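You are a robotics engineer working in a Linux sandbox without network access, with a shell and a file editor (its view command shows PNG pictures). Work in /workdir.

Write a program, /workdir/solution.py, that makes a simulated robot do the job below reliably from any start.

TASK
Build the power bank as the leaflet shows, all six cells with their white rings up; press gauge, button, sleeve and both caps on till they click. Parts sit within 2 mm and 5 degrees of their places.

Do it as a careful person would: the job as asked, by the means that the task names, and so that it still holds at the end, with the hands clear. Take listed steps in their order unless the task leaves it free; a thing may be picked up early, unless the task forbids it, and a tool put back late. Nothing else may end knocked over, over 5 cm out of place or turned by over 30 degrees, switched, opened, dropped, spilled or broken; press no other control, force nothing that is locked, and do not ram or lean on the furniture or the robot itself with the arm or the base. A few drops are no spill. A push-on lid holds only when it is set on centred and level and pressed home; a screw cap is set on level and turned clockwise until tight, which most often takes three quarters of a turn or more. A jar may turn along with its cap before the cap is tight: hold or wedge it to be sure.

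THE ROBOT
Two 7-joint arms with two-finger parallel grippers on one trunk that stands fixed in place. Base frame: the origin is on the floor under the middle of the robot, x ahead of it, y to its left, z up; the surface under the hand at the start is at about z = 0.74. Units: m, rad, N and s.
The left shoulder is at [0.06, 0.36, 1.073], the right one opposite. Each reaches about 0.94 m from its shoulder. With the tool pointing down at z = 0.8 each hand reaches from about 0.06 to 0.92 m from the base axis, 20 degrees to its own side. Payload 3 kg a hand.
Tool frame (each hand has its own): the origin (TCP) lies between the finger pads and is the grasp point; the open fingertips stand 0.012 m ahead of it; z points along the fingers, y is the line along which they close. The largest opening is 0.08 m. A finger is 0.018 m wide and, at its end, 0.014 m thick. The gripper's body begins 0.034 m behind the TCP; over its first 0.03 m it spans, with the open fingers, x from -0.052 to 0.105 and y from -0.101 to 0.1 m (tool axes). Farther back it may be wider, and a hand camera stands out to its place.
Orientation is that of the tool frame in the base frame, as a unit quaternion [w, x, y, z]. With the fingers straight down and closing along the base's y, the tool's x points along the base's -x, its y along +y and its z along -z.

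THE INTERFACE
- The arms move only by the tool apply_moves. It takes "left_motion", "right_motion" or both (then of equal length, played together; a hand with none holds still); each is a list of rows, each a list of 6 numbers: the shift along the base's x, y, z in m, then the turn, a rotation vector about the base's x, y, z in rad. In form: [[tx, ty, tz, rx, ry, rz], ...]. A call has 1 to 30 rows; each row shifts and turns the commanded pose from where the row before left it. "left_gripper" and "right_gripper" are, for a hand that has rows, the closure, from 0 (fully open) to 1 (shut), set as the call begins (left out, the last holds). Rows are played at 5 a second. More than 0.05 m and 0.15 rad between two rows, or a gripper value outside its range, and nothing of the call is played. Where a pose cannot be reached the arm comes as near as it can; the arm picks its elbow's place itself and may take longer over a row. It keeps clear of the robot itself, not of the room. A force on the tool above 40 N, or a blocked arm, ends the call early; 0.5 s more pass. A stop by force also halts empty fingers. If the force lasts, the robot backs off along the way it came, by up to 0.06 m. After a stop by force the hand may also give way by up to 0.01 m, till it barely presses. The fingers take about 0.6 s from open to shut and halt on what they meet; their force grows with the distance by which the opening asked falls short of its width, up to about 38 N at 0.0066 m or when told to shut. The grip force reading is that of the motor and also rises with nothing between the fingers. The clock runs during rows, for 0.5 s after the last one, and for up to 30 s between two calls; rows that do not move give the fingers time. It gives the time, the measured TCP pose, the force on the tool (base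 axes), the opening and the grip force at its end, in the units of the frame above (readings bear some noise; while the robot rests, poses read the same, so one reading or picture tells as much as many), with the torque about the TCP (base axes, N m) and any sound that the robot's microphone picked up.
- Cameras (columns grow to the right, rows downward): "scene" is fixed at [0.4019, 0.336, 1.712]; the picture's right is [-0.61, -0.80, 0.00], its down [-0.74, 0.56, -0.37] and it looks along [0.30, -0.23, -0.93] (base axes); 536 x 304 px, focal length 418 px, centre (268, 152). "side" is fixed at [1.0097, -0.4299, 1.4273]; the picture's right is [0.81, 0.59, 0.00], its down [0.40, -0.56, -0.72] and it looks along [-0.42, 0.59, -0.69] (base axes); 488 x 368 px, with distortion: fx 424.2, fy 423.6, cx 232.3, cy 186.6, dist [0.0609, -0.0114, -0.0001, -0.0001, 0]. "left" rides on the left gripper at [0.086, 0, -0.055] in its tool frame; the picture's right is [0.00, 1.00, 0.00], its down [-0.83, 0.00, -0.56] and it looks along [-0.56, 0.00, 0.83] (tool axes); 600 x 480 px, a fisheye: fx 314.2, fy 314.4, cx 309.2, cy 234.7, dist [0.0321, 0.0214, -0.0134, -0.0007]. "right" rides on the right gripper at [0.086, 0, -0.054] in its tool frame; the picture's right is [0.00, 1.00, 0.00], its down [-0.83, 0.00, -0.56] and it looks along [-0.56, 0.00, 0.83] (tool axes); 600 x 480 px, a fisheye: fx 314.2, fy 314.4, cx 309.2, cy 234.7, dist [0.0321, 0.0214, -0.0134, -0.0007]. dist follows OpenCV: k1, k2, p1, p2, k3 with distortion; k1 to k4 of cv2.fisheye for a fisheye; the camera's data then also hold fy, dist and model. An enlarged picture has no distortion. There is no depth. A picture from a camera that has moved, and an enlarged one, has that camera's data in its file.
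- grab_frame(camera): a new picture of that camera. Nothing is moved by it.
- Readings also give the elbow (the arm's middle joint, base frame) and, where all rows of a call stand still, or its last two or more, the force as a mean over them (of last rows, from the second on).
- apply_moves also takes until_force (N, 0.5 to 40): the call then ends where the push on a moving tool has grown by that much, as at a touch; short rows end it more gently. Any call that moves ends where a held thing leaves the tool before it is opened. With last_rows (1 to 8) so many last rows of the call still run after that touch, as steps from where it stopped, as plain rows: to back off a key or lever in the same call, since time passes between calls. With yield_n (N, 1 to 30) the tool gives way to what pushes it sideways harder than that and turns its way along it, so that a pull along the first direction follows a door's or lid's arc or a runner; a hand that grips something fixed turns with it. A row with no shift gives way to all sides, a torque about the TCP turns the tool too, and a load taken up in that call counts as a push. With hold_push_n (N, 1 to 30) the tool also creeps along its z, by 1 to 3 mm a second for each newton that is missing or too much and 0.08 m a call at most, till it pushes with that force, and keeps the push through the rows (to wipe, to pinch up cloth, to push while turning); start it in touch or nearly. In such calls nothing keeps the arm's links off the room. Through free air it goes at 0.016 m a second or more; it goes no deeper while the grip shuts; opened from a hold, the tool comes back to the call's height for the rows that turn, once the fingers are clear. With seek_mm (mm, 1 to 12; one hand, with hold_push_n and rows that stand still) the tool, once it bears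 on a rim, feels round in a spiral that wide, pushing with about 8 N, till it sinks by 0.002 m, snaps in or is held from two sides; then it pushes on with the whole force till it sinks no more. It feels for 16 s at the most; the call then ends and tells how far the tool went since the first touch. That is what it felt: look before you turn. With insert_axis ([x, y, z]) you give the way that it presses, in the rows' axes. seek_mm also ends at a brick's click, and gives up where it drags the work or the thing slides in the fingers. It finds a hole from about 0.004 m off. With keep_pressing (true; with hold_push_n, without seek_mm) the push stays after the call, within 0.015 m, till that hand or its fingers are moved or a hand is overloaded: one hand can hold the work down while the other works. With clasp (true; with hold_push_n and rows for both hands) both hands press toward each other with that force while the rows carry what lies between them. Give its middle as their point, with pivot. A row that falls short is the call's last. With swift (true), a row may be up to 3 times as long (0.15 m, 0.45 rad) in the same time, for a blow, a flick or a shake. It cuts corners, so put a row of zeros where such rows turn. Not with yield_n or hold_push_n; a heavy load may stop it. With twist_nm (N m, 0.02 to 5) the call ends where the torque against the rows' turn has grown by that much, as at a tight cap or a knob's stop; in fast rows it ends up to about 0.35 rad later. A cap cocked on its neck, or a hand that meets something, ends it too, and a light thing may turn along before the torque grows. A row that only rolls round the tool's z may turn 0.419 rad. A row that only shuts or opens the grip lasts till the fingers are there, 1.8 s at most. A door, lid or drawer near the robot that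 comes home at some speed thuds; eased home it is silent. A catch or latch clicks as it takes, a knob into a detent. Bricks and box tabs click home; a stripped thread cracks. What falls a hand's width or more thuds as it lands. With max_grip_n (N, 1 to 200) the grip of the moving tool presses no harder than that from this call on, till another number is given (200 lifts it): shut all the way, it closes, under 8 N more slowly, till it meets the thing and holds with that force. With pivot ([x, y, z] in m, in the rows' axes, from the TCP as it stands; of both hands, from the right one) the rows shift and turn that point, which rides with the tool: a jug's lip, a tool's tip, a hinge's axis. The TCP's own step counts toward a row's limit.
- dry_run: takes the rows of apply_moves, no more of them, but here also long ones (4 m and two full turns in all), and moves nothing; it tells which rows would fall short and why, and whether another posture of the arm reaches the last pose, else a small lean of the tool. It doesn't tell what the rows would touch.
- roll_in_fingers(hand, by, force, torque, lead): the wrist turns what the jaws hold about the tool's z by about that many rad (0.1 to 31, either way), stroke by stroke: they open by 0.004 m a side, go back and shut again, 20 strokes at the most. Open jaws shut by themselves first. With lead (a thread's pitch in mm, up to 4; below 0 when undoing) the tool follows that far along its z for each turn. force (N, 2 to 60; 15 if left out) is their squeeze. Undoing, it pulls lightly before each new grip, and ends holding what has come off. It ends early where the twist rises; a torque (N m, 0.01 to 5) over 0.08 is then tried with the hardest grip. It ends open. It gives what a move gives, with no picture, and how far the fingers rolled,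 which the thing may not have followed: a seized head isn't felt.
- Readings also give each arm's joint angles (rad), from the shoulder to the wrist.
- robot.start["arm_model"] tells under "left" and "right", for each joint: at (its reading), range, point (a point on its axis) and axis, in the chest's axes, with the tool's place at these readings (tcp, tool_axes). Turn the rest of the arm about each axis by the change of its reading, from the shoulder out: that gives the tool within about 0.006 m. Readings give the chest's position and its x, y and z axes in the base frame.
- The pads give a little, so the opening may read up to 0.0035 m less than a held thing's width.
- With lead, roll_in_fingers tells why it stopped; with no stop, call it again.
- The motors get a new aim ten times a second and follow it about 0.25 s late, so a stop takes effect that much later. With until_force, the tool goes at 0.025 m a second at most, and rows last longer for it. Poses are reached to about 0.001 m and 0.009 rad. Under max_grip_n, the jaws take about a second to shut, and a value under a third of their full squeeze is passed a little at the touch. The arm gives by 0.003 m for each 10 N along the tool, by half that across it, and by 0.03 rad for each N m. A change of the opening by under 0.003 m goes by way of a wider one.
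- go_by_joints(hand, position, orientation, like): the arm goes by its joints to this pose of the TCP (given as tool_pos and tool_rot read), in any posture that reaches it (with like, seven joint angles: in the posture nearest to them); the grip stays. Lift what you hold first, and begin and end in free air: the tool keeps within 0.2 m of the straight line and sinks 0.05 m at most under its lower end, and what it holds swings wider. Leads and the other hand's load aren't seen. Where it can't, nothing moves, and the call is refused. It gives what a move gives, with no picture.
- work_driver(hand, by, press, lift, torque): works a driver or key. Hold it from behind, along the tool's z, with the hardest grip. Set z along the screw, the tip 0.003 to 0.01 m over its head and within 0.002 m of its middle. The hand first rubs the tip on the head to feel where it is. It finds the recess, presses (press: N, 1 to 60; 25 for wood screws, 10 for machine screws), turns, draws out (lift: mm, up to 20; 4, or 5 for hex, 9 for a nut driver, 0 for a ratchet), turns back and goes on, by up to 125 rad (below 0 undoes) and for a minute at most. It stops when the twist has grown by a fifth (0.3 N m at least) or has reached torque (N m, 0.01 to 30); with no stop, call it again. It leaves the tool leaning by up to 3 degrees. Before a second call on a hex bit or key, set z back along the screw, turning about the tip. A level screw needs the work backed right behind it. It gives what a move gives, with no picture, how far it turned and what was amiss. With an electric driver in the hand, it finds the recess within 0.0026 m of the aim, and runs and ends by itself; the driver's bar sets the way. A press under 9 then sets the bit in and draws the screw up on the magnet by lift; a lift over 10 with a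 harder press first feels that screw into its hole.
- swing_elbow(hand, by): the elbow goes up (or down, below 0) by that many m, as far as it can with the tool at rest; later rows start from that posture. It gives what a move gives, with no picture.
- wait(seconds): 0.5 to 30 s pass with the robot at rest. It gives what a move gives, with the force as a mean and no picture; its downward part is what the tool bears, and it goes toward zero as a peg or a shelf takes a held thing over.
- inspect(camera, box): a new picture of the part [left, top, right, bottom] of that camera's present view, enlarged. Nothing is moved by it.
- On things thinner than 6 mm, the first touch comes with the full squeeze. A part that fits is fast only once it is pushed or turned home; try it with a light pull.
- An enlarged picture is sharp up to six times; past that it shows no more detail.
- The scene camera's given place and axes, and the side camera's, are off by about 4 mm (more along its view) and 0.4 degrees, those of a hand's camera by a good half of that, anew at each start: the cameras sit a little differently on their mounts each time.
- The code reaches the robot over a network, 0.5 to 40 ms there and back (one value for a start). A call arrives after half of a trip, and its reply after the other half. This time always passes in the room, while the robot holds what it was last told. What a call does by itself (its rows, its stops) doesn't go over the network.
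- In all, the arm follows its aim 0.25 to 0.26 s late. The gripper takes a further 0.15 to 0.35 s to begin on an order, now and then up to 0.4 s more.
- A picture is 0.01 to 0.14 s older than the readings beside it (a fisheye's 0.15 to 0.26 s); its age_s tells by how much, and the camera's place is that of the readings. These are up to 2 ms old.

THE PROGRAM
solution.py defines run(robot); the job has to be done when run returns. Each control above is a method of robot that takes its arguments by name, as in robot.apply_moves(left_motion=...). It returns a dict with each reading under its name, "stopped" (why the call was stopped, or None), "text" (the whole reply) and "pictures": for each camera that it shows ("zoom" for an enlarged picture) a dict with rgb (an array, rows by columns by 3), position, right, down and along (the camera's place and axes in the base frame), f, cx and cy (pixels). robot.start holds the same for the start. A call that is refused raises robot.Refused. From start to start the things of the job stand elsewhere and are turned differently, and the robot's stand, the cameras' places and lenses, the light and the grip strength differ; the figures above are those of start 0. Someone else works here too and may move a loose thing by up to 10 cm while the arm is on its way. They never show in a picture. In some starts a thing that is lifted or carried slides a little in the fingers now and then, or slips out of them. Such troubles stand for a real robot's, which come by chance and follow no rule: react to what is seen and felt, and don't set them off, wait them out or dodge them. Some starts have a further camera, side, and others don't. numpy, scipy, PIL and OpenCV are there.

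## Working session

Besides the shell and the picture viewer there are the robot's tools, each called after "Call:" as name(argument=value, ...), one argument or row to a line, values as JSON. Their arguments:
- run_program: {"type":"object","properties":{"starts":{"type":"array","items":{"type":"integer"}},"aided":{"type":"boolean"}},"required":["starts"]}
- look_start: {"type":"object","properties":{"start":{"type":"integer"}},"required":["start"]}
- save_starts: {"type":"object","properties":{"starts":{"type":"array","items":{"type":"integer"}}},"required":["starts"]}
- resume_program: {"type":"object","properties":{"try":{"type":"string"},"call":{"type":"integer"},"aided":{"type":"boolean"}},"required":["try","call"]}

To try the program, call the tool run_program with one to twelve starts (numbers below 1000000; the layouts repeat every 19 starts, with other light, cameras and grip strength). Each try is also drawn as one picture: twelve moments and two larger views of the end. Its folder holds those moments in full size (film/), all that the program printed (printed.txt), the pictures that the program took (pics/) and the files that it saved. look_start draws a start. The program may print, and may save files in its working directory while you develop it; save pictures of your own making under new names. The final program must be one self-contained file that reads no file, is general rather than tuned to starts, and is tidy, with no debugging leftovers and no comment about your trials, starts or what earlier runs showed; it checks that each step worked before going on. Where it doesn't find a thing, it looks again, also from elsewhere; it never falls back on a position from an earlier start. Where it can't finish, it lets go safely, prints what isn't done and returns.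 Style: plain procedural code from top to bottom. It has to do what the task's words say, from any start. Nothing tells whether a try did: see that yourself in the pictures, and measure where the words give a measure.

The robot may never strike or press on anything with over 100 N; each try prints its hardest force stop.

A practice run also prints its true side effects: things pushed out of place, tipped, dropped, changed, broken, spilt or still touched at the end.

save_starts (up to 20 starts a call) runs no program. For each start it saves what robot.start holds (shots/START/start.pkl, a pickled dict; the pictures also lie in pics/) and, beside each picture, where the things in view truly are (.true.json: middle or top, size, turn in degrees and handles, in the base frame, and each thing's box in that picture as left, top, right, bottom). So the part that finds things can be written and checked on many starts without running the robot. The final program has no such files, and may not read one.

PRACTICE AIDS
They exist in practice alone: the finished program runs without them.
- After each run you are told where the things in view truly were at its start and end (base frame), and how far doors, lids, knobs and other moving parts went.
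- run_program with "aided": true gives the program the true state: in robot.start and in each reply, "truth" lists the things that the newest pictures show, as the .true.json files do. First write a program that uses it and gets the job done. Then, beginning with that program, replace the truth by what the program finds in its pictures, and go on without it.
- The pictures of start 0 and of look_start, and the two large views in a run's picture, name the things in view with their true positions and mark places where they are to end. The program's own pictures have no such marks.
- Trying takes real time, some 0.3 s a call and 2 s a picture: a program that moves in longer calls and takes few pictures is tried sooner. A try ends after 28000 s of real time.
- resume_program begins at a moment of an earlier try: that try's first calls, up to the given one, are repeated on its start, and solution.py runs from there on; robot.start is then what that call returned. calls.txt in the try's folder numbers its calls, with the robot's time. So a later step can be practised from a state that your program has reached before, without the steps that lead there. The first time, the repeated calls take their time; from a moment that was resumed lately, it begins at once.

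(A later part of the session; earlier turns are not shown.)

```bash
cd /workdir && cat src/p5* 
```

```text
# ---------------------------------------------------------------- the heights of what stands on the table

GROUND_LOW, GROUND_SIZE, GROUND_PITCH = np.array([0.36, -0.45]), (500, 860), 1.5 * MM


def ground_cells(points):
    return np.clip(((points[..., :2] - GROUND_LOW) / GROUND_PITCH).astype(int), 0, np.array(GROUND_SIZE) - 1)


def ground(things):
    """A map of the greatest height of these things over each place of the table."""
    heights = np.full(GROUND_SIZE, TABLE_Z, np.float32)
    for thing in things:
        points, reach = cloud(thing), 7 if "tray" in thing["name"] else 18
        cells = ground_cells(points)
        low, high = cells.min(0), cells.max(0) + 1
        patch = np.zeros(high - low + 4 * reach, np.float32)
        np.maximum.at(patch, tuple((cells - low + 2 * reach).T), points[:, 2].astype(np.float32))
        patch = cv2.morphologyEx(patch, cv2.MORPH_CLOSE, np.ones((2 * reach + 1, 2 * reach + 1)))
        window = heights[low[0]:high[0], low[1]:high[1]]
        np.maximum(window, patch[2 * reach:-2 * reach, 2 * reach:-2 * reach], out=window)
    return heights


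def widened(heights, margin):
    size = 2 * round(margin / GROUND_PITCH) + 1
    return cv2.dilate(heights, cv2.getStructuringElement(cv2.MORPH_ELLIPSE, (size, size)))


def heights_at(heights, points):
    cells = ground_cells(points)
    return heights.take(cells[..., 0] * GROUND_SIZE[1] + cells[..., 1])


# ---------------------------------------------------------------- finding the things on the table

FIELD_LOW, FIELD_SIZE, FIELD_PITCH = np.array([0.48, -0.32]), (264, 512), 2 * MM
LEVELS = TABLE_Z + MM * np.arange(1, 90, 4)
EDGE_WAYS = np.arange(6) * np.pi / 6
FLOORS = [0, 5, 13]
SURE = 0.6
ALIKE = [{"cell tray", "board tray"}, {"grey", "foot", "top cap"}]
TWINS = {"top cap": [(0, 0, 180)], "blue": [(0, 0, 180)], "gauge": [(90, 0, 0), (180, 0, 0), (270, 0, 0)]}

# For each kind of thing: how many there are, how often it looks the same in a turn about its z,
# the heights (mm) over the table at which it is sought, and the turns (degrees about x, about y) in which it may rest.
KINDS = {
    "cell tray": (1, 1, [0], [(0, 0)]),
    "board tray": (1, 1, [0], [(0, 0)]),
    "leaflet": (1, 1, [0], [(59, 0)]),
    "sleeve": (1, 2, [0, 5], [(0, 0), (90, 0), (0, 90)]),
    "cell": (6, 0, [0, 5], [(0, 0), (22, 0), (45, 0), (68, 0), (90, 0), (180, 0)]),
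    "red": (1, 2, FLOORS, [(0, 0)]),
    "blue": (1, 1, FLOORS, [(0, 0)]),
    "yellow": (1, 2, FLOORS, [(0, 0)]),
    "green": (1, 2, FLOORS, [(0, 0)]),
    "button": (1, 0, [0, 5], [(0, 0), (90, 0)]),
    "grey": (1, 2, [0, 5], [(0, 0)]),
    "foot": (1, 2, [0, 5], [(0, 0)]),
    "top cap": (1, 1, [0, 5], [(0, 0)]),
    "gauge": (1, 2, [0, 5], [(0, 0), (90, 0), (180, 0), (0, 90)]),
    "dust cap": (1, 2, [0, 5], [(0, 0), (90, 0), (62, 0), (115, 0), (0, 65), (0, 115)]),
}
SQUARELY = {"cell tray": 0, "board tray": 0, "leaflet": -np.pi / 2}


def white_balance(views):
    """The colour cast of a camera, from the bright and least green of what it sees on the table."""
    spots = grid(np.arange(0.58, 0.86, 0.005), np.arange(-0.25, 0.6, 0.005), [TABLE_Z])
    logs = np.log(np.vstack([sample(view, pixels_of(view, spots))[framed(view, pixels_of(view, spots))] for view in views]))
    logs = logs[logs.mean(1) > np.median(logs.mean(1)) - 0.3]
    pale = logs @ [1, -2, 1]
    logs = logs[pale > np.quantile(pale, 0.8)]
    return np.median(logs - logs.mean(1, keepdims=True), 0)


def flatten(view):
    """The view's colours and edges as seen from above, on the plane of the table, and the corner of that map."""
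    camera = camera_of(view)
    rays = np.c_[(grid([0, 1], [0, 1]) * view["rgb"].shape[1::-1] - view["centre"]) / view["f"], np.ones(4)] @ camera[:3, :3].T
    ends = camera[:2, 3] + rays[:, :2] * (camera[2, 3] - TABLE_Z) / np.maximum(-rays[:, 2:], 0.2)
    low = np.maximum(ends.min(0), FIELD_LOW - 0.05)
    size = (np.minimum(ends.max(0), FIELD_LOW + np.array(FIELD_SIZE) * FIELD_PITCH + 0.1) - low) // FIELD_PITCH
    xs, ys = [start + (np.arange(3 * count) - 1) * FIELD_PITCH / 3 for start, count in zip(low, size)]
    pixels = pixels_of(view, grid(xs, ys, [TABLE_Z])).reshape(len(xs), len(ys), 2)
    colours = sample(view, pixels)
    mixed = np.log(colours) @ EDGE_MIX
    dx, dy = cv2.Sobel(mixed, -1, 0, 1) / 4, cv2.Sobel(mixed, -1, 1, 0) / 4
    cosine, sine = np.sum(dy * dy - dx * dx, -1), -2 * np.sum(dx * dy, -1)
    power = np.hypot(cosine, sine) + 1e-9
    gain = 255 * np.clip(np.sqrt(np.sqrt(power)) / 0.5 - 0.4, 0, 1) / power
    edges = [gain * np.maximum(cosine * float(np.cos(2 * way)) + sine * float(np.sin(2 * way)), 0) for way in EDGE_WAYS]
    shown = framed(view, pixels)
    maps = [*LOOKS.take(colour_codes(view, colours), 1), *[cv2.dilate(edge.astype(np.uint8), np.ones((3, 3))) for edge in edges]]
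    return np.dstack([cv2.resize(each * shown, None, fx=1 / 3, fy=1 / 3, interpolation=cv2.INTER_AREA) for each in maps]), low


def paint(mask, things, place):
    """Clears the mask where the things show; of a tray, only its edges. Place gives the cells of points."""
    for thing in things:
        if "tray" in thing["name"]:
            for cell in place(out_of(thing["pose"], thing["shape"]["outline"]))[:, ::-1].round().astype(int).tolist():
                cv2.circle(mask, cell, 2, 0, -1)
        else:
            hull = cv2.convexHull(place(cloud(thing))[:, ::-1].round().astype(np.int32))
            cv2.polylines(cv2.fillConvexPoly(mask, hull, 0), [hull], True, 0, 3)
    return mask


def build_field(views, explained=(), levels=LEVELS):
    """For each level over the table, each colour and each way of an edge: a map of how much all views show it.

    What the explained things account for is left out.
    """
    flats = []
    for view in views:
        if "flat" not in view:
            view["flat"] = flatten(view)
        (flat, low), eye = view["flat"], camera_of(view)[:3, 3]
        mask = paint(np.ones(flat.shape[:2], np.uint8), explained, lambda points: (
            eye[:2] - low + (points - eye)[:, :2] * (eye[2] - TABLE_Z) / np.maximum(eye[2] - points[:, 2:], 0.02)) / FIELD_PITCH)
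        flats.append((flat * mask[..., None], low, eye))
    field = np.zeros((len(LEVELS) + 1, len(COLOURS) + len(EDGE_WAYS), *FIELD_SIZE), np.uint8)
    for maps, level in zip(field, levels):
        total = np.zeros((*FIELD_SIZE, len(maps)), np.uint16)
        for flat, low, eye in flats:
            scale = (eye[2] - level) / (eye[2] - TABLE_Z)
            corner = (eye[:2] + (low - eye[:2]) * scale - FIELD_LOW) / FIELD_PITCH
            first = np.clip(corner, 0, FIELD_SIZE).astype(int)
            last = np.clip(corner + np.array(flat.shape[:2]) * scale, first, FIELD_SIZE).astype(int)
            if (last > first).all():
                warp = np.c_[scale * np.eye(2), (corner - first)[::-1]]
                total[first[0]:last[0], first[1]:last[1]] += cv2.warpAffine(flat, warp, tuple((last - first)[::-1].tolist()))
        maps[:] = np.moveaxis(total * (15 / np.maximum(total[..., :1], 500).astype(np.float32)) + 0.5, 2, 0)
    return field


def some(points, count):
    return points[RANDOM.permutation(len(points))[:count]]


def pattern(thing):
    """What a resting thing shows from above.

    These are its edge points across and along, each with its way, then its faces with their colours, and a ring round it.
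    """
    shape, frame, eye = thing["shape"], thing["pose"], np.array([0.001, 0.001, 50.0])
    marks = edge_marks_from(thing, eye)
    marks = marks[first_met(thing, eye, out_of(frame, marks[:, 0] + 2.5 * shape["pitch"] * marks[:, 2])) == 0]
    ways = marks[:, 1] @ frame[:3, :3].T
    edges = np.c_[out_of(frame, marks[:, 0]), np.arctan2(ways[:, 1], ways[:, 0])][norm(ways[:, :2]) > 0.45]
    across = np.abs(np.sin(edges[:, 3])) < 0.7
    faces = np.c_[out_of(frame, shape["skin"]), shape["colours"]][shape["normals"] @ frame[2, :3] > -0.3]
    covers = first_met(thing, eye, faces[:, :3] + MM * UP)
    shown = (covers == 0) | (covers == faces[:, 3]) | (norm(shape["half"]) < shape["height"] / 4)
    faces = faces[shown & (faces[:, 3] != COLOURS.index("metal"))]
    ring = faces[:, :3] + (4 * MM + shape["radius"] / 10) * unit(RANDOM.normal(size=(len(faces), 3)) * [1, 1, 0])
    ring = ring[first_met(thing, eye, ring, 1.1) == 0]
    return [some(points[points[:, 2] < LEVELS[-1] - 5 * MM], 33) for points in (edges[across], edges[~across], faces, ring)]


def field_sum(field, points, channels, weight):
    """For each place of the field, the weighted mean of the channels at these points round it, in 12000ths."""
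    count = FIELD_SIZE[0] * FIELD_SIZE[1]
    x, y = np.round(points[:, :2] / FIELD_PITCH).astype(int).T
    starts = ((np.abs(points[:, 2:3] - LEVELS).argmin(1) * field.shape[1] + channels) * FIELD_SIZE[0] + x) * FIELD_SIZE[1] + y
    scores = np.zeros(count, np.int16)
    for group in np.array_split(starts, len(starts) // 17 + 1):
        total = np.zeros(count, np.uint8)
        for start in group:
            total += field.ravel()[start:start + count]
        scores += total * np.int16(round(800 * weight / max(len(points), 1)))
    return scores.reshape(FIELD_SIZE)


def pattern_scores(field, name, across, along, faces, ring):
    """The score of a pattern at each place of the field."""
    sides = []
    for edges in (across, along):
        ways = np.round(edges[:, 3] / EDGE_WAYS[1]).astype(int)
        sides.append(field_sum(field, edges, len(COLOURS) + ways % 6, 1.0)
                     + field_sum(field, edges[::3], len(COLOURS) + (ways[::3] + 3) % 6, -0.5))
    scores = np.minimum(*sides) // 4 * 3 + np.maximum(*sides) // 4
    own, table = int(np.median(faces[:, 3])), COLOURS.index("table")
    if name in SQUARELY:
        return scores + field_sum(field, faces, table, -0.5) + field_sum(field, ring, table, 0.5)
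    if own > table:
        return scores + field_sum(field, faces, faces[:, 3].astype(int), 1.0) + field_sum(field, ring, own, -0.5)
    scores += field_sum(field, faces, faces[:, 3].astype(int), 0.4)
    return scores if COLOURS[own] == "white" else scores + field_sum(field, ring, own, -0.15)


def resting(name, rotation, floor):
    """A thing with this rotation on a floor of that height, its middle over the origin."""
    thing = new_thing(name, pose(rotation=rotation))
    thing["pose"][:3, 3] = np.r_[-middle(thing)[:2], floor - cloud(thing)[:, 2].min()]
    return thing


def guesses(field, name, rest, floors):
    """Poses in which the field shows a thing of this kind that rests that way, the likeliest first."""
    count, symmetry = KINDS[name][:2]
    thing = resting(name, turn(np.radians([*rest, 0])), TABLE_Z)
    patterns, found = pattern(thing), []
    span = 2 * np.pi / (max(symmetry, 1) if rest[0] % 180 == rest[1] == 0 else 1)
    steps = 1 if symmetry == 0 and rest[0] % 180 == 0 else int(span * norm(cloud(thing)[:, :2]).max() / (3.5 * MM)) + 1
    yaws = SQUARELY[name] + np.radians(np.arange(-12, 13)) if name in SQUARELY else np.arange(steps) * span / steps
    for sector in np.array_split(yaws, 1 if name in SQUARELY else min(len(yaws), round(span / 1.6))):
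        frames = [pose([0, 0, floor * MM], yawed(yaw)) for yaw in sector for floor in floors]
        scores = []
        for frame in frames:
            across, along, faces, ring = [np.c_[out_of(frame, points[:, :3]), points[:, 3:]] for points in patterns]
            twist = [0, 0, 0, np.arctan2(frame[1, 0], frame[0, 0])]
            scores.append(pattern_scores(field, name, across + twist, along + twist, faces, ring))
        best = np.max(scores, 0)
        for _ in range(count + 5):
            cell = np.unravel_index(best.argmax(), FIELD_SIZE)
            frame = frames[np.argmax([each[cell] for each in scores])] @ thing["pose"]
            found.append((best[cell] / 12000, shifted(frame, [*(FIELD_LOW + np.array(cell) * FIELD_PITCH), 0])))
            cv2.circle(best, (int(cell[1]), int(cell[0])), int(thing["shape"]["half"].min() / FIELD_PITCH) + 2, 0, -1)
    found.sort(key=lambda each: -each[0])
    return found


def clashes(thing, things):
    """Whether one of the things, of much the same colour, already takes this one's place."""
    for each in things:
        if each["name"] == thing["name"] or any({each["name"], thing["name"]} <= group for group in ALIKE):
            for inner, outer in ((thing, each), (each, thing)):
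                box = outer["shape"]["corners"][-1] - outer["shape"]["middle"]
                if (np.abs(into(outer["pose"], middle(inner)) - outer["shape"]["middle"]) < box + 7 * MM).all():
                    return True
    return False


def views_of(thing, views):
    return [view for view in views if framed(view, pixels_of(view, cloud(thing)[::9])).mean() > 0.05]


def turned_over(thing, angles):
    """The thing's pose after a turn (degrees) about its own middle."""
    centre = pose(thing["shape"]["middle"])
    return thing["pose"] @ centre @ pose(rotation=turn(np.radians(angles))) @ inverse(centre)


def choose_pose(thing, frames, views, radii, things):
    """Of the thing's pose and these others, takes the one whose edges the views confirm best."""
    twins = [dict(thing, pose=frame) for frame in [thing["pose"], *frames]]
    scores = np.array([refine([twin], views, radii, without(things, thing), tries=20) for twin in twins])
    evidence = (scores - 0.6 * scores.max()) * [twin["marks"] * (1 + 0.03 * twin["pose"][2, 2]) for twin in twins]
    thing["pose"] = twins[np.argmax(evidence)]["pose"]


def find_ring(cell, views, things):
    """Turns a cell's pose so that its top is the end where a ring stands out round the middle."""
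    angles = np.arange(16) * np.pi / 8
    circles = np.vstack([np.c_[np.cos(angles), np.sin(angles), 0 * angles] * radius * MM for radius in (5.4, 1.8)])
    contrasts = cell.setdefault("contrasts", [[], []])
    for end, way in enumerate((-1, 1)):
        points, outward = out_of(cell["pose"], circles + end * cell["shape"]["height"] * UP), way * cell["pose"][:3, 2]
        for view in views:
            if unit(camera_of(view)[:3, 3] - points[0]) @ outward > 0.35 \
                    and in_sight(view, points + MM * outward, without(things, cell)).all():
                light = np.log(sample(view, pixels_of(view, points))[:, 1])
                contrasts[end].append(np.median(light[:16]) - np.median(light[16:]))
    bottom, top = [np.ptp([0, *each]) if each else 0.2 for each in contrasts]
    if bottom > top and (bottom > 0.2 or len(contrasts[1]) > 1):
        cell["pose"] = turned_over(cell, (180, 0, 0))
        contrasts.reverse()


def tell_sides(thing, views, radii, things):
    """Settles which way round a thing lies that looks much the same both ways."""
    if thing["name"] == "cell":
        find_ring(thing, views, things)
    elif thing["name"] in TWINS:
        choose_pose(thing, [turned_over(thing, angles) for angles in TWINS[thing["name"]]], views, radii, things)


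def laid_flat(thing, things):
    """The thing as it would lie on the table or a tray, or None if it is far from that."""
    frame, centre = thing["pose"], middle(thing)
    axis = np.argmax(np.abs(frame[2, :3]))
    normal = frame[:3, axis] * np.sign(frame[2, axis])
    if KINDS[thing["name"]][1] == 0 and axis != 2:
        normal = unit(UP - frame[:3, 2] * frame[2, 2])
    rotation = turn(swing(normal, UP))
    flat = dict(thing, pose=pose(centre - rotation @ centre, rotation) @ frame)
    floors = heights_at(ground([each for each in things if "tray" in each["name"]]), cloud(flat) * 0.75 + centre / 4)
    drop = cloud(flat)[:, 2].min() - np.quantile(floors, 0.8)
    if normal[2] < 0.9 or abs(drop) > 8 * MM:
        return None
    return dict(flat, pose=shifted(flat["pose"], -drop * UP))


def locate(thing, views, radii, things, slack=LOOSE):
    """Fits a thing to the views: as lying flat, unless they speak clearly against that."""
    score = refine([thing], views, radii, things, slack)
    flat = laid_flat(thing, things)
    flat_score = refine([flat], views, radii, without(things, thing), LEVEL) if flat else 0.0
    thing["flat"] = flat_score > 0.88 * score
    if thing["flat"]:
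        thing["pose"], score = flat["pose"], flat_score
    return score


def best_apart(tried, things, count):
    """The best of the tried things that clash neither with each other nor with the things."""
    chosen = []
    for thing in sorted(tried, key=lambda each: -each["score"]):
        if len(chosen) < count and not clashes(thing, things + chosen):
            chosen.append(thing)
    return chosen


def find_kind(field, views, name, count, things):
    tried, sure = [], []
    slack = LEVEL if name in SQUARELY else LOOSE
    for rest in KINDS[name][3]:
        found = [(likeness, new_thing(name, frame)) for likeness, frame in guesses(field, name, rest, KINDS[name][2])]
        for likeness, thing in [each for each in found if not clashes(each[1], things + sure)][:count + 3]:
            if clashes(thing, sure):
                continue
            seen = views_of(thing, views)
            edges = refine([thing], seen, (7, 5, 3.5, 3), things + sure, slack, every=2 - (name in SQUARELY))
            doubts = sum(kind == name and norm(place - middle(thing)) < 0.01 for kind, place in STATE["mistakes"])
            thing["score"] = edges * likeness * 0.6 ** doubts
            tried.append(thing)
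            sure = best_apart([each for each in tried if each["score"] > SURE], things, count)
            if len(sure) == count:
                return sure
    return best_apart(tried, things, count)


def find_things(views, field, known):
    """All the things that the views show, beside those that are known."""
    things = list(known)
    for name, (count, *_) in KINDS.items():
        count -= sum(thing["name"] == name for thing in known)
        if count <= 0:
            continue
        if name in ("top cap", "gauge", "dust cap"):
            field = build_field(views, things, LEVELS[:9])
        for thing in find_kind(field, views, name, count, things):
            if name not in SQUARELY:
                locate(thing, views_of(thing, views), (5, 3, 2.5), things)
                tell_sides(thing, views_of(thing, views), (4, 3), things)
            if name in SQUARELY or thing["score"] > (0.25 if name in ("button", "cell") else 0.1):
                things.append(thing)
    return things


def find_stack(views, field):
    """Finds what has been built, near its last place or else wherever its top part shows."""
    stack, tried = STATE["stack"], []
    top = [thing for thing in stack if thing["name"] not in ("cell", "gauge", "button", "dust cap")][-1]
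    height = (top["pose"][2, 3] - stack[0]["pose"][2, 3]) / MM
    for frame in [top["pose"]] + [each[1] for each in guesses(field, top["name"], (0, 0), [height, height + 5])[:4]]:
        for twist in (0, np.pi):
            change = frame @ pose(rotation=yawed(twist)) @ inverse(top["pose"])
            group = [dict(thing, pose=change @ thing["pose"]) for thing in stack]
            tried.append((refine(group, views_of(group[0], views), (7, 5, 3.5, 3), slack=LEVEL, every=2), group))
        if tried[0][0] > 0.4:
            break
    scores = [score + 0.05 * (number == 0) for number, (score, _) in enumerate(tried)]
    for thing, found in zip(stack, tried[np.argmax(scores)][1]):
        thing["pose"] = found["pose"]


def photograph_table(hand, columns):
    """Pictures of the table in front of this arm from three sides, from other places at each survey."""
    use(hand)
    views, offset = [], 0.025 * np.sin(STATE["surveys"] * np.array([2.0, 1.3, 0.0]))
    for (x, y), yaw, order in (((0.76, 0.1), -1.4, 1), ((0.6, 0.0), 0.0, -1), ((0.75, -0.1), 1.25, 1)):
        for column in columns[::order]:
            rotation = yawed(yaw) @ DOWN
            frame = pose([x, column + y, 1.055] + offset - rotation @ STATE["mount"][hand][:3, 3], rotation)
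            while strain(hand, frame) >= 1 and frame[0, 3] > 0.5:
                frame = shifted(frame, [-0.01, 0, 0])
            with suppress(Trouble):
                move(hand, [[frame]])
            views += [shoot(hand, grid(row + np.array([-0.125, 0, 0.125]), column + np.array([-0.13, 0, 0.13]), [TABLE_Z]))
                      for row in (0.635, 0.865)]
    with suppress(Trouble):
        move(hand, [[HOME[hand]]])
    if hand not in STATE["white"]:
        STATE["white"][hand] = white_balance(views)
    return views


def survey():
    views = photograph_table("right", [-0.16]) + photograph_table("left", [0.08, 0.32, 0.56])
    field = build_field(views)
    if STATE["stack"]:
        find_stack(views, field)
    STATE.update(things=find_things(views, field, STATE["stack"]), unsure=False, surveys=STATE["surveys"] + 1)
```

```bash
cd /workdir && cat dev/trace.py | head -150; ls runs | tail -30; sed -n 20,24p runs/024_start47/moves.txt | cut -c1-260
```

```text
import sys, os, traceback
TR = dict(n=0, truth=[], views=[], depth=0, quiet=0, pics=0, t=0.0, t0=time.time(), lim=99, real=3300)
def log(*a):
    with open('log.txt', 'a') as f: print('%4d %6.1f' % (TR['n'], TR['t']), '  ' * TR['depth'] + ' '.join(str(x) for x in a), file=f)
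def caller():
    f = sys._getframe(2); names = []
    while f and len(names) < 4:
        n = f.f_code.co_name
        if n not in ('f', 'w', 'send', 'play', '<listcomp>', 'run', 'run0', 'build', '<module>', 'do_step') and f.f_globals is globals(): names.append(n)
        f = f.f_back
    return '<'.join(names)
class Spy:
    def __init__(s, r): s.r = r; s.start = r.start; s.Refused = r.Refused
    def __getattr__(s, n):
        def f(**k):
            try: r = getattr(s.r, n)(**k)
            except s.Refused as e:
                log('REFUSED', n, str(e)[:200]); raise
            TR['n'] += 1; TR['t'] = r.get('time', TR['t'])
            if r.get('truth'): TR['truth'] = r['truth']
            if n == 'dry_run':
                if 'fall short' in r['text']: log('DRY', r['text'].split('\n')[0][:260])
            elif n != 'inspect':
                h = k.get('hand') or ('left' if 'left_motion' in k else 'right'); w, x, y, z = r[h + '_tool_rot']
                T = pose(r[h + '_tool_pos'], Rotation.from_quat([x, y, z, w]).as_matrix()) @ pose(rotation=DOWN)
                extra = [l for l in r['text'].split('\n') if not l.startswith(('stops so far', 'left_', 'right_', 'time', 'chest', 'truth', 'left joints', 'right joints')) and l.strip()]
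                with open('moves.txt', 'a') as o:
                    print('%4d %6.1f' % (TR['n'], TR['t']), h[0], caller(), len(k.get(h + '_motion', [])), desc(T), 'F', np.array(r[h + '_contact_force']), 'gap %.1f/%.0f' % (r[h + '_finger_gap'] * 1e3, r[h + '_finger_force']), 'q%.1f' % np.abs(np.array(r[h + '_joint angles'])[[0, 2, 4]]).max(), ' | '.join(extra)[:160], file=o)
                for l in extra:
                    if 'heard' in l: log('##', l)
            return r
        return f
def near_truth(th):
    c = [w for w in true_things(TR['truth']) if w['name'] == th['name']]
    if not c: return ''
    w = min(c, key=lambda w: norm(middle(w) - middle(th)))
    return 'err %s yaw %.1f T%d' % (np.round((middle(th) - middle(w)) * 1e3, 1), np.degrees(wrapped(2 * (yaw_of(th['pose']) - yaw_of(w['pose']))) / 2), w['tilt'])
def dump_views(tag, things):
    for v in TR['views']:
        TR['pics'] += 1; name = 'v/%04d_%s' % (v['call'], tag.replace(' ', ''))
        cv2.imwrite(name + '.jpg', draw(v, v.get('drawn', things), ()) if 'img' not in v else v['img'], [cv2.IMWRITE_JPEG_QUALITY, 85])
        if KEEP: pickle.dump(dict(view={k: x for k, x in v.items() if k in ('rgb', 'f', 'centre', 'hand', 'gap', 'tool')}, mount=STATE['mount'], given=STATE['given_mount'], white=STATE['white'], poses=[(t['name'], t['pose']) for t in STATE['things']], before=v['before'], truth=v['truth']), open(name + '.pkl', 'wb'))
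    TR['views'] = []
KEEP = True
def wrap(name, after=None, quiet=False):
    g = globals()[name]
    def w(*a, **k):
        TR['quiet'] += quiet; TR['depth'] += 1; c0 = time.process_time(); r = None
        try:
            r = g(*a, **k); return r
        except Trouble as e:
            log('TROUBLE in', name, e); raise
        finally:
            TR['quiet'] -= quiet; TR['depth'] -= 1
            try:
                if after: after(r, time.process_time() - c0, *a, **k)
            except Exception: log(traceback.format_exc())
    globals()[name] = w
def a_shoot(r, dt, *a):
    if r is None: return
    r['call'] = TR['n']
    if not TR['quiet'] or TR.get('survey'):
        r['before'] = [(t['name'], t['pose']) for t in STATE['things']]; r['truth'] = TR['truth']; (TR['survey'] if TR['quiet'] else TR['views']).append(r)
def a_refine(r, dt, group, views, radii, others=(), slack=LOOSE, *a, **k):
    if TR['quiet'] or r is None: return
    nm = [n for n in ('LOOSE', 'NEAR', 'LEVEL', 'STEADY', 'ASKEW', 'IN_GRIP', 'SLID') if n in globals() and globals()[n] is slack]
    log('refine', '+'.join(t['name'] for t in group)[:30], [v.get('call') for v in views], nm[0] if nm else '', 's=%.2f n=%.0f' % (r, group[0].get('marks', 0)), desc(group[0]['pose']))
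    if group[0]['name'] != 'fingers':
        for v in views:
            v.setdefault('last', {}).update({t['name'] + (str(np.round(t['pose'][:2, 3] * 50)) if t['name'] == 'cell' else ''): dict(t) for t in group})
def a_plan(r, dt, step, targets):
    if not r: log('NO PLAN', step['name'], '%.1fs' % dt)
    else: log('PLAN', step['name'], ':', r['thing']['name'], r['hand'], 'seat' if 'seat' in r else 'stage', 'cost %.1f' % r['cost'], 'from', desc(r['thing']['pose']), 'to', desc(r['goal']), 'w %.0f' % (r['grip']['width'] * 1e3), 'm', r['margin'], 'tool', desc(grip_frame(r) @ pose(rotation=DOWN)), '%.1fs' % dt)
def flush(tag, things):
    for v in TR['views']: v['drawn'] = things
    dump_views(tag, things)
def a_thing(tag):
    def f(r, dt, *a):
        th = ([x['thing'] for x in a if isinstance(x, dict) and 'thing' in x] + [x for x in a if isinstance(x, dict) and 'shape' in x])[0]
        log(tag.upper(), th['name'], desc(th['pose']), near_truth(th), 'flat' if th.get('flat') else '', '' if r is None or tag == 'aim' else r, '%.1fs' % dt)
        for v in TR['views']: v['drawn'] = list(v.get('last', {}).values())
        dump_views(tag + '_' + th['name'], [])
    return f
def a_grip(r, dt, *a, **k):
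    h = STATE['held']
    if h: log('grip', desc(h['grip'] @ pose(rotation=DOWN)))
def a_survey(r, dt):
    log('SURVEY %.0fs' % dt, len(STATE['things']))
    for t in STATE['things']: log('   ', t['name'], desc(t['pose']), '%.2f' % t.get('score', 0))
    pickle.dump(dict(V=[{k: x for k, x in v.items() if k in ('rgb', 'f', 'centre', 'hand', 'gap', 'tool')} for v in TR['survey'][1:]], mount=STATE['mount'], given=STATE['given_mount'], truth=[t for v in TR['survey'][1:] for t in v['truth']], stack=[(t['name'], t['pose']) for t in STATE['stack']]), open('survey%d.pkl' % TR['n'], 'wb')) if KEEP and STATE['surveys'] > 1 else 0
    TR['survey'] = [0]
TR['survey'] = [0]
wrap('shoot', a_shoot); wrap('refine', a_refine); wrap('next_transfer', a_plan, True); wrap('survey', a_survey, True); wrap('check_grip', a_grip)
wrap('choose_pose', lambda r, dt, th, *a: log('choose', th['name'], desc(th['pose'])) if not TR['quiet'] else 0, True)
for _n in ('examine', 'take', 'aim', 'sits_right', 'insert'): wrap(_n, a_thing(_n))
for _n in ('feel_in', 'press_home', 'square_up', 'let_go', 'set_down', 'clear_hands', 'unwind', 'examine_anyhow', 'free_hand'):
    wrap(_n, lambda r, dt, *a, _n=_n: log(_n, 'done', r if r is not None else ''))
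def light(x):
    if isinstance(x, dict):
        for k in ('pyramid', 'flat', 'last', 'drawn'):
            if 'rgb' in x: x.pop(k, 0)
    return x
do_step0 = do_step
def do_step(step):
    if step.get('no', 0) >= TR['lim'] or time.time() - TR['t0'] > TR['real']: raise KeyboardInterrupt
    for t in STATE['things']:
        for v in t.get('views', []): light(v)
    S = {k: v for k, v in STATE.items() if k not in ('robot', 'reply', 'tried', 'lens')}
    shapes = [(t, t.pop('shape')) for t in {id(t): t for t in STATE['things'] + STATE['stack']}.values()]
    try: pickle.dump((S, step['no']), open('state%d.pkl' % TR['n'], 'wb'))
    finally:
        for t, s in shapes: t['shape'] = s
    log('==== STEP', step['no'], step['name'], 'real %.0f' % (time.time() - TR['t0']))
    return do_step0(step)
steps0 = leaflet_steps
def leaflet_steps():
    steps = steps0()
    for i, s in enumerate(steps): s['no'] = i
    return steps
def print(*a, **k):
    import builtins
    if 'file' in k: return builtins.print(*a, **k)
    log('>>', *a)
    if 'in place' not in str(a[0]): builtins.print(*a)
run0 = run
def run(robot):
    os.makedirs('v', exist_ok=True); robot = Spy(robot)
    try: run0(robot)
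    except KeyboardInterrupt: print('limit')
    except Exception:
        log(traceback.format_exc()); raise
    finally: log('END real %.0f' % (time.time() - TR['t0']))
024_start40
024_start41
024_start42
024_start43
024_start44
024_start45
024_start46
024_start47
024_start48
024_start49
025_start38
025_start40
025_start41
025_start42
025_start43
025_start45
025_start46
025_start47
025_start48
025_start49
026_start40
026_start41
026_start43
026_start47
026_start48
026_start49
027_start40
027_start41
027_start45
027_start46
  48   49.3 l move<photograph_table<survey 12 (396.50 449.00 1017.40) yaw 0.11 tilt 0.34 F [-0.1  0.5 -0.4] gap 80.2/0 q0.3 
  49   50.4 l move<photograph_table<survey 3 (400.10 450.10 1020.40) yaw 0.11 tilt 0.32 F [-0.8  0.1 -0.1] gap 80.2/0 q0.3 
  52   87.1 l move<travel<go_over 30 (737.90 182.30 880.20) yaw 167.14 tilt 0.26 F [-0.6 -0.3 -0.2] gap 59.9/0 q0.3 
  53   88.2 l move<travel<go_over 3 (738.10 183.00 879.40) yaw 167.26 tilt 0.34 F [-0.1  0.4  0.5] gap 59.9/0 q0.3 
  57   92.0 l move<travel<take 7 (780.00 177.60 773.80) yaw 167.14 tilt 0.36 F [0.1 0.1 0.3] gap 59.9/0 q0.3 
```

```bash
cd /workdir && for s in 38 39 40 41 42 43 44 45 46 47 48 49; do echo -n "$s: "; grep -h 'go_home' runs/024_start$s/moves.txt | awk '{for(i=1;i<=NF;i++) if($i ~ /^q[0-9]/) printf "%s%s ", $3, substr($i,2)}' | cut -c1-200; echo; done; grep -h ' q2\.[5-9]' runs/024_start47/moves.txt | head -5 | cut -c1-170;  grep -h ' q2\.[5-9]' runs/024_start40/moves.txt | head -5 | cut -c1-170
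```

```text
38: l0.4 l0.3 r0.7 r0.7 r0.8 r0.2 r0.2 r0.7 r0.2 r0.3 r0.3 r1.0 r1.0 r0.2 l0.2 r0.3 r0.3 

39: l0.3 l0.3 l0.6 l0.2 l0.4 l0.2 r0.2 l0.6 l0.4 l0.7 l0.5 l1.0 l0.8 r0.2 l0.2 l0.3 l0.2 l0.4 l0.4 l0.2 

40: l2.5 l0.2 r0.4 r0.4 r0.3 l0.5 l0.2 l0.4 l0.2 l0.7 l0.5 r0.2 l0.6 r0.6 r0.2 r0.1 l0.7 r0.2 r0.2 l0.2 l0.4 l0.5 r1.0 r1.0 r1.1 r1.1 r1.1 r1.0 r1.1 r2.5 r2.5 r0.2 r0.7 r0.4 

41: l0.3 l0.3 r0.6 r0.6 l0.7 l0.4 l0.7 l0.4 l0.4 r0.5 r0.5 r0.8 r0.8 l1.3 l0.9 l0.9 r0.2 r0.3 r0.2 r0.2 l0.2 r0.6 r0.7 r0.2 r0.3 r0.2 r0.8 r0.9 r0.2 r0.7 r0.6 r0.6 l0.2 l0.4 l0.2 

42: l0.4 l0.2 l0.6 l0.3 l0.3 r0.2 l0.4 l0.2 l0.2 l0.8 l0.7 l0.7 l0.2 l0.5 l0.6 r0.2 l0.4 l0.4 r0.4 r0.2 

43: l0.4 l1.0 l2.4 l0.2 l0.6 l0.3 l0.5 l0.4 l0.6 l0.4 r0.2 l0.7 l0.6 l1.2 l0.9 l0.9 l0.7 l0.5 r0.5 l2.4 l0.2 

44: l0.4 l0.4 l0.5 l0.5 r0.2 l0.9 l0.8 l0.2 r0.6 r0.6 r0.2 r0.3 r1.0 r0.2 r0.3 

45: l0.7 l0.7 l0.9 l0.7 l0.2 r1.0 l0.7 l0.2 r2.5 r0.2 r0.7 r0.2 r0.8 r0.2 

46: l0.3 l0.2 l0.4 l0.1 l0.8 l0.4 r0.9 l0.6 l0.5 r2.5 r2.5 r0.2 r0.6 r0.5 

47: l1.0 l0.8 l1.0 l0.8 l1.1 l0.8 l0.8 l0.6 l0.6 r1.4 r0.9 l1.1 l0.9 l0.2 r0.9 r0.7 l0.7 l0.5 l0.5 l0.7 r0.3 r0.2 r0.2 r0.2 l0.2 l0.5 l0.2 r0.2 l1.0 l0.8 l0.8 l0.8 l2.8 l0.9 l0.9 l1.1 l2.8 l1.1 l1.1 

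48: l0.5 l0.3 l0.4 l0.3 l1.0 l2.5 l0.2 r0.6 r0.2 r0.2 r0.7 r0.2 r0.5 l0.8 l0.8 r0.2 r0.2 l0.8 r0.5 l0.8 r0.6 r0.7 r0.3 

49: l0.2 l0.2 l0.2 l0.1 r0.2 l0.9 l0.6 l0.9 l0.6 l0.6 l0.9 l0.7 l0.6 r0.5 r0.3 l1.0 l0.8 l0.6 l0.6 r0.3 r0.2 l0.5 r0.3 r0.2 l0.5 l0.5 

 848 1293.1 r move<photograph_table<survey 14 (400.80 -449.90 1020.40) yaw -0.00 tilt 0.32 F [0.8 0.2 1. ] gap 24.1/0 q2.5 
 985 1512.6 l move<travel<go_over 30 (548.50 3.60 841.00) yaw -179.89 tilt 0.00 F [-0.4  0.4  0.7] gap 22.6/0 q2.8 
 986 1513.4 l move<travel<go_over 1 (548.50 3.60 841.10) yaw -179.89 tilt 0.00 F [-1.   0.1 -0.7] gap 22.6/0 q2.8 
 992 1527.8 l move<travel<take 30 (602.30 6.50 776.90) yaw -174.16 tilt 0.36 F [-0.8 -0.1  0.4] gap 22.6/0 q2.8 
 993 1528.7 l move<travel<take 2 (602.40 6.70 777.00) yaw -174.04 tilt 0.36 F [-0.1  1.3  0.8] gap 22.6/0 q2.8 
 243  368.5 l move<travel<go_home<use 21 (401.60 451.60 1019.40) yaw -0.11 tilt 0.11 F [-0.1 -0.7  0.7] gap 24.4/0 q2.5 
 879 1365.6 r move<travel<go_over 22 (601.20 171.10 837.20) yaw 89.67 tilt 8.78 F [-0.3 -0.2 -0.3] gap 38.2/0 q2.5 
 885 1376.7 r move<travel<take 20 (598.50 104.30 773.10) yaw 89.60 tilt 0.67 F [ 0.3 -0.3  0.2] gap 38.2/0 q2.5 
 887 1379.1 r move<take 8 (597.90 105.80 757.20) yaw 89.68 tilt 0.36 F [ 0.1 -0.6  0.2] gap 38.2/0 q2.5 
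 888 1380.0 r settle<take 2 (600.00 104.50 756.00) yaw 89.68 tilt 0.36 F [ 0.1  0.4 -0.6] gap 38.2/0 q2.5 
```

```bash
cd /workdir && grep -n -B6 -A3 '^ 879 ' runs/024_start40/moves.txt | cut -c1-150; echo; grep -B7 '^ 985 ' runs/024_start47/moves.txt | cut -c1-150; for s in 38 39 40 41 42 43 44 45 46 47 48 49; do echo -n "$s: "; grep -c ' q2\.[0-9]' runs/024_start$s/moves.txt; done
```

```text
536- 863 1320.3 l move<photograph_table<survey 8 (712.00 57.30 994.40) yaw -0.11 tilt 0.11 F [ 0.1  0.1 -0.7] gap 38.3/0 q0.4 
537- 866 1323.1 l move<photograph_table<survey 11 (780.50 41.00 993.90) yaw 71.77 tilt 0.34 F [ 0.2 -0.4 -0.2] gap 38.3/0 q0.4 
538- 869 1325.5 l move<photograph_table<survey 9 (800.40 283.80 996.20) yaw 71.70 tilt 0.26 F [-0.1  0.1 -0.2] gap 38.3/0 q0.1 
539- 872 1327.7 l move<photograph_table<survey 8 (800.00 517.90 994.00) yaw 71.45 tilt 0.32 F [0.4 0.  0.1] gap 38.3/0 q0.2 
540- 873 1328.8 l move<photograph_table<survey 3 (802.10 521.70 996.00) yaw 71.45 tilt 0.26 F [-0.7  0.2  0.1] gap 38.3/0 q0.2 
541- 876 1332.0 l move<photograph_table<survey 13 (400.80 450.40 1019.00) yaw 0.11 tilt 0.32 F [-1.3  0.1  0.5] gap 38.3/0 q0.3 
542: 879 1365.6 r move<travel<go_over 22 (601.20 171.10 837.20) yaw 89.67 tilt 8.78 F [-0.3 -0.2 -0.3] gap 38.2/0 q2.5 
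543- 881 1370.8 r move<travel<go_home<use 21 (402.80 -449.20 1022.30) yaw -0.00 tilt 0.16 F [0.7 0.6 0. ] gap 38.2/0 q1.0 
544- 882 1372.0 r move<travel<go_home<use 3 (399.20 -449.90 1020.00) yaw -0.00 tilt 0.16 F [-0.2  0.2  0.9] gap 38.2/0 q1.0 
545- 885 1376.7 r move<travel<take 20 (598.50 104.30 773.10) yaw 89.60 tilt 0.67 F [ 0.3 -0.3  0.2] gap 38.2/0 q2.5 

 975 1492.6 l move<travel<set_down<free_hand 3 (599.30 8.80 775.90) yaw -30.27 tilt 2.72 F [ 0.8 -1.2 -0.1] gap 9.2/20 q1.0 
 977 1495.1 l move<set_down<free_hand<clear_hands 9 (599.50 7.60 760.90) yaw -30.27 tilt 2.72 F [-1.  -0.4 -0.3] gap 9.1/20 q1.0 
 978 1496.8 l lower<set_down<free_hand<clear_hands 11 (600.20 7.90 758.10) yaw -30.27 tilt 2.72 F [ 0.7 -1.   0.3] gap 9.1/20 q1.0 stopped in row 6 (l
 979 1499.1 l let_go<set_down<free_hand<clear_hands 5 (600.40 8.00 758.30) yaw -30.27 tilt 2.99 F [-0.4  0.4  0.9] gap 15.9/0 q1.0 
 980 1500.5 l move<let_go<set_down<free_hand 4 (600.60 8.70 777.10) yaw -30.27 tilt 2.99 F [ 0.1 -0.4  1. ] gap 15.9/0 q1.0 
 981 1501.6 l move<travel<go_home<clear_hands 3 (601.60 7.90 782.40) yaw -30.27 tilt 2.99 F [0.5 0.2 0.2] gap 15.9/0 q1.0 
 982 1505.8 l move<travel<go_home<clear_hands 18 (400.90 449.60 1018.90) yaw 0.00 tilt 0.32 F [-0.4  1.   0.2] gap 15.9/0 q0.8 
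 985 1512.6 l move<travel<go_over 30 (548.50 3.60 841.00) yaw -179.89 tilt 0.00 F [-0.4  0.4  0.7] gap 22.6/0 q2.8 
38: 8
39: 7
40: 58
41: 11
42: 9
43: 6
44: 9
45: 16
46: 2
47: 36
48: 2
49: 4
```

```bash
cd /workdir && cat src/p2* | cut -c1-200
```

```text
# ---------------------------------------------------------------- the shapes of the parts

def slab(width, length, radius, bottom, top, colour, at=(0, 0)):
    """A prism with rounded corners. One without a colour is cut out of those before it."""
    return (*at, width, length, radius, bottom, top, colour)


def disc(diameter, bottom, top, colour, at=(0, 0)):
    return slab(diameter, diameter, diameter / 2, bottom, top, colour, at)


CELL_PLACES = grid([-10.5, 10.5], [-21.0, 0.0, 21.0])
PIN_PLACES = grid([0.0], [-10.5, 10.5])
POCKET_PLACES = grid([-92.0, -30.0], [-60.0, -2.0, 56.0])
SWITCH_PLACE, PORT_PLACE = (0, -23), (0, 23)

SLABS = {
    "foot": [slab(52.2, 73.2, 6, 0, 4, "black"), slab(48, 69, 4, 4, 10, "black"), slab(44.7, 65.7, 2.3, 3, 10, None)],
    "green": [slab(44, 65, 2.2, 0, 1.6, "green")] + [disc(10, 1.6, 1.9, "metal", at) for at in CELL_PLACES],
    "grey": [slab(44, 65, 2.2, 0, 11.6, "grey")] + [disc(18.9, 1.6, 11.6, None, at) for at in CELL_PLACES]
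            + [disc(12, 0, 1.6, None, at) for at in CELL_PLACES],
    "cell": [disc(14, 0, 0.6, "metal"), disc(18.3, 0.6, 64.1, "purple"), disc(14, 64.1, 64.6, "white"),
             disc(7.8, 64.6, 64.9, "metal")],
    "red": [slab(44, 65, 2.2, 0, 9.6, "red")] + [disc(18.8, 0, 8, None, at) for at in CELL_PLACES]
           + [disc(12, 8, 9.6, None, at) for at in CELL_PLACES] + [disc(2.9, 9.6, 15.2, "red", at) for at in PIN_PLACES],
    "yellow": [slab(43, 64, 2.2, 0, 1.1, "yellow")] + [slab(8, 54, 0, 1.1, 1.2, "metal", (x, 0)) for x in (-10.5, 10.5)]
              + [disc(3.8, 0, 1.1, None, at) for at in PIN_PLACES],
    "blue": [slab(43, 64, 2.2, 0, 1.6, "blue"), slab(29.2, 15.2, 0, 1.6, 3.6, "black"), slab(26.7, 12.7, 0, 1.6, 3.6, None),
             slab(15.4, 8, 0, 1.6, 12.7, "metal", PORT_PLACE), slab(12.8, 5.4, 0, 1.6, 12.7, None, PORT_PLACE),
             slab(6, 6, 0, 1.6, 4.6, "metal", SWITCH_PLACE), disc(3.4, 4.6, 6.2, "black", SWITCH_PLACE),
             slab(7, 7, 0, 1.6, 5.1, "black", (-14, -23))] + [disc(3.8, 0, 1.6, None, at) for at in PIN_PLACES],
    "gauge": [slab(26, 12, 0.5, 0, 10, "white"), slab(25, 11, 0, 9.8, 10, "black")]
             + [slab(3.6, 5, 0, 9.8, 10, "metal", (x, 0)) for x in (-8.1, -2.7, 2.7, 8.1)],
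    "button": [disc(10.3, 0.2, 3.8, "orange"), disc(10, 3.8, 9.8, "orange"), disc(8.7, 9.8, 10.6, "orange")],
    "sleeve": [slab(52.3, 73.3, 6.2, 0, 80, "teal"), slab(48.75, 69.85, 3.8, 0, 80, None)],
    "top cap": [slab(48, 69, 4, 0, 4, "black"), slab(52.2, 73.2, 6, 4, 8, "black"), disc(11.4, 0, 8, None, SWITCH_PLACE),
                slab(27.4, 13.4, 1, 0, 8, None), slab(16.7, 9.3, 1, 0, 8, None, PORT_PLACE)],
    "dust cap": [slab(12, 4.8, 0.5, 0, 6.5, "white"), slab(19, 12, 2.7, 6.5, 9, "white"),
                 slab(12, 4, 1.3, 9, 17.2, "white")],
    "cell tray": [slab(260, 230, 6, 0, 5, "white"), slab(52, 31.5, 1, 5, 14, "pink", (75, -75))]
                 + [slab(25, 25, 4, 5, 18, "white", at) for at in POCKET_PLACES]
                 + [slab(19.2, 19.2, 1, 5, 18, None, at) for at in POCKET_PLACES],
    "board tray": [slab(260, 230, 6, 0, 5, "white"), slab(52, 31.5, 1, 5, 14, "pink", (-75, 75)),
                   slab(52, 31.5, 1, 5, 14, "pink", (-75, -2)), slab(11.6, 19, 1, 5, 15, "pink", (71, -88)),
                   slab(5.7, 13, 0, 5, 15, None, (71, -88))],
    "leaflet": [slab(420, 300, 0, 0, 4, "white")],
}
COLOURS = ["air", "black", "grey", "white", "metal", "table", "green", "purple", "red", "yellow", "blue", "orange",
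           "teal", "pink"]
SHAPES = {}
FINGER_EDGES = [[(8.85, 9.37, -5.82), (8.73, 9.34, 8.08)], [(8.85, 1, -5.82), (8.85, 8, -5.82)],
                [(-8.54, 1, -5.97), (-8.54, 8, -5.97)], [(8.85, 7.95, -6.21), (-8.75, 7.81, -6.37)],
                [(8.31, 1, 9.67), (8.31, 9, 9.67)]]


def outline(piece, spacing):
    """Points round a slab, with the outward normal at each."""
    x, y, width, length, radius = piece[:5]
    corners = np.array([(1, 1), (-1, 1), (-1, -1), (1, -1)]) * [width / 2 - radius, length / 2 - radius]
    points, normals = [], []
    for quarter in range(4):
        count = int(round(radius * np.pi / 2 / spacing + (0.5 if radius > 1 else 0)))
        angles = (quarter + (np.arange(count) + 0.5) / max(count, 1)) * np.pi / 2
        side = corners[(quarter + 1) % 4] - corners[quarter]
        steps = int(round(norm(side) / spacing))
        angles = np.r_[angles, np.full(steps, (quarter + 1) * np.pi / 2)]
        along = np.r_[np.zeros(count), (np.arange(steps) + 0.5) / max(steps, 1)]
        normals.append(np.c_[np.cos(angles), np.sin(angles)])
        points.append(corners[quarter] + radius * normals[-1] + along[:, None] * side)
    return np.vstack(points) + [x, y], np.vstack(normals)


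def stuff(shape, points):
    """The number of the colour of what lies at these points of a shape's own frame; 0 for air."""
    layers = shape["layers"]
    column, row = [np.clip((points[..., axis] + shape["half"][axis]) / shape["pitch"] + 1, 0, layers.shape[axis + 1] - 1).astype(int)
                   for axis in (0, 1)]
    return layers.take((np.searchsorted(shape["levels"], points[..., 2]) * layers.shape[1] + column) * layers.shape[2] + row)


def build_layers(pieces):
    sizes = np.array([piece[:7] for piece in pieces], float)
    half = (np.abs(sizes[:, :2]) + sizes[:, 2:4] / 2).max(0)
    levels, pitch = np.unique(sizes[:, 5:7]), max(0.1, half.max() / 400)
    xs, ys = [(np.arange(int(2 * side / pitch) + 4) - 0.5) * pitch - side for side in half]
    layers = np.zeros((len(levels) + 1, len(xs), len(ys)), np.uint8)
    for x, y, width, length, radius, bottom, top, colour in pieces:
        beyond_x = np.maximum(np.abs(xs - x) - width / 2 + radius, 0)[:, None]
        beyond_y = np.maximum(np.abs(ys - y) - length / 2 + radius, 0)[None]
        within = np.hypot(beyond_x, beyond_y) <= radius
        for layer in layers[np.searchsorted(levels, bottom) + 1:np.searchsorted(levels, top) + 1]:
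            layer[within] = COLOURS.index(colour or "air")
    return {"layers": layers, "levels": levels * MM, "pitch": pitch * MM, "half": half * MM, "height": levels[-1] * MM}


def build_rims(shape, pieces, spacing):
    """Points on the level edges: their places, their directions, and the way into the air from each.

    A direction is the longer the better its kind of edge can be seen.
    """
    rims = []
    for piece in pieces:
        points, normals = outline(piece, spacing)
        for z in piece[5:7]:
            place = np.c_[points, np.full(len(points), z)] * MM
            ways = np.array([np.c_[normals * out, np.full(len(points), up)] for out in (-1, 1) for up in (-1, 1)])
            around = stuff(shape, place + ways * [2 * shape["pitch"], 2 * shape["pitch"], 0.05 * MM])
            level = (around[0] == around[2]) & (around[1] == around[3])
            upright = (around[0] == around[1]) & (around[2] == around[3])
            airy = around == 0
            keep = airy.any(0) & ~level & ~upright
            plain = (airy.sum(0) == 1) & ((around == around.max(0)) | airy).all(0)
            trust = np.where(plain, 0.15, np.where(airy[1] & airy[3], 1.0, 0.4))[:, None]
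            rims.append(np.stack([place, trust * np.c_[-normals[:, 1], normals[:, 0], np.zeros(len(points))],
                                  unit((ways * airy[..., None]).sum(0))], 1)[keep])
    return np.vstack(rims)


def build_skin(shape, pieces, spacing):
    """Points spread over the faces: their places, their normals and their colours."""
    xs, ys = [np.linspace(-side, side, 2 * max(2, int(2 * side / spacing)) + 1)[1::2] for side in shape["half"] / MM]
    places = [grid(xs, ys, shape["levels"] / MM)]
    normals = [np.tile(UP, (len(places[0]), 1))]
    for piece in pieces:
        points, ways = outline(piece, spacing)
        for z in np.linspace(*piece[5:7], 2 * round((piece[6] - piece[5]) / spacing + 0.2) + 1)[1::2]:
            places.append(np.c_[points, np.full(len(points), z)])
            normals.append(np.c_[ways, np.zeros(len(points))])
    places, normals = np.vstack(places) * MM, np.vstack(normals)
    step = normals * [2 * shape["pitch"], 2 * shape["pitch"], 0.05 * MM]
    behind, ahead = stuff(shape, places - step), stuff(shape, places + step)
    keep = (behind == 0) != (ahead == 0)
    return places[keep], (normals * np.where(ahead == 0, 1, -1)[:, None])[keep], np.maximum(behind, ahead)[keep]


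def build_posts(pieces, spacing):
    """The rounded upright corners, which show as edges where the line of sight grazes them."""
    posts = []
    for x, y, width, length, radius, bottom, top, colour in pieces:
        heights = np.linspace(bottom, top, 2 * int((top - bottom) / spacing) + 1)[1::2]
        quarters = [(0, 0)] if width == length == 2 * radius else [(1, 1), (-1, 1), (-1, -1), (1, -1)]
        if colour and top - bottom > 2.5:
            posts += [[(x + a * (width / 2 - radius)) * MM, (y + b * (length / 2 - radius)) * MM, z * MM,
                       radius * MM, a, b, side] for a, b in quarters for z in heights for side in (-1, 1)]
    return np.array(posts).reshape(-1, 7)


def build_shape(pieces):
    shape = build_layers(pieces)
    spacing = max(shape["half"].max() * 2, shape["height"]) / MM / 40
    shape["rims"] = build_rims(shape, pieces, spacing)
    shape["posts"] = build_posts(pieces, spacing)
    shape["skin"], shape["normals"], shape["colours"] = build_skin(shape, pieces, 2 * spacing)
    shape["outline"] = build_rims(shape, pieces, 2.5)[:, 0]
    shape["cloud"] = np.vstack([shape["outline"], build_skin(shape, pieces, np.clip(spacing, 3.5, 7))[0]])
    shape["corners"] = grid([-1, 1], [-1, 1], [0, 1]) * [*shape["half"], shape["height"]]
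    shape["middle"] = shape["corners"].mean(0)
    shape["radius"] = norm(shape["corners"][0] - shape["middle"])
    return shape


def new_thing(name, frame):
    if name not in SHAPES:
        SHAPES[name] = build_shape(SLABS[name])
    return {"name": name, "pose": frame, "shape": SHAPES[name]}


def without(things, *left_out):
    return [thing for thing in things if not any(thing is each for each in left_out)]


def middle(thing):
    return out_of(thing["pose"], thing["shape"]["middle"])


def corners(thing):
    return out_of(thing["pose"], thing["shape"]["corners"])


def cloud(thing):
    return out_of(thing["pose"], thing["shape"]["cloud"])


def gripper_boxes(gap):
    """The gripper as boxes in the tool frame, each as its low and its high corner; y counts both ways."""
    side = gap / 2 / MM
    return MM * np.array([[(-9, side, -8), (9, side + 14, 12)], [(-10.5, side, -20), (10.5, side + 20, -8)],
                          [(-10.5, side, -36), (10.5, side + 26, -20)], [(-24, -1, -42), (24, 102, -34)],
                          [(-33, -1, -110), (33, 103, -42)], [(-54, -1, -90), (-24, 18, -44)],
                          [(24, -1, -110), (112, 18, -46)], [(-48, -1, -260), (48, 48, -90)]])


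def box_distance(boxes, points):
    """How far points of the tool frame lie outside the nearest of these boxes; below zero within one."""
    x, y, z = points[..., 0], np.abs(points[..., 1]), points[..., 2]
    nearest = np.full(x.shape, np.inf)
    for low, high in boxes:
        beyond = np.maximum(np.maximum(np.maximum(low[0] - x, x - high[0]), np.maximum(low[1] - y, y - high[1])),
                            np.maximum(low[2] - z, z - high[2]))
        nearest = np.minimum(nearest, beyond)
    return nearest
```

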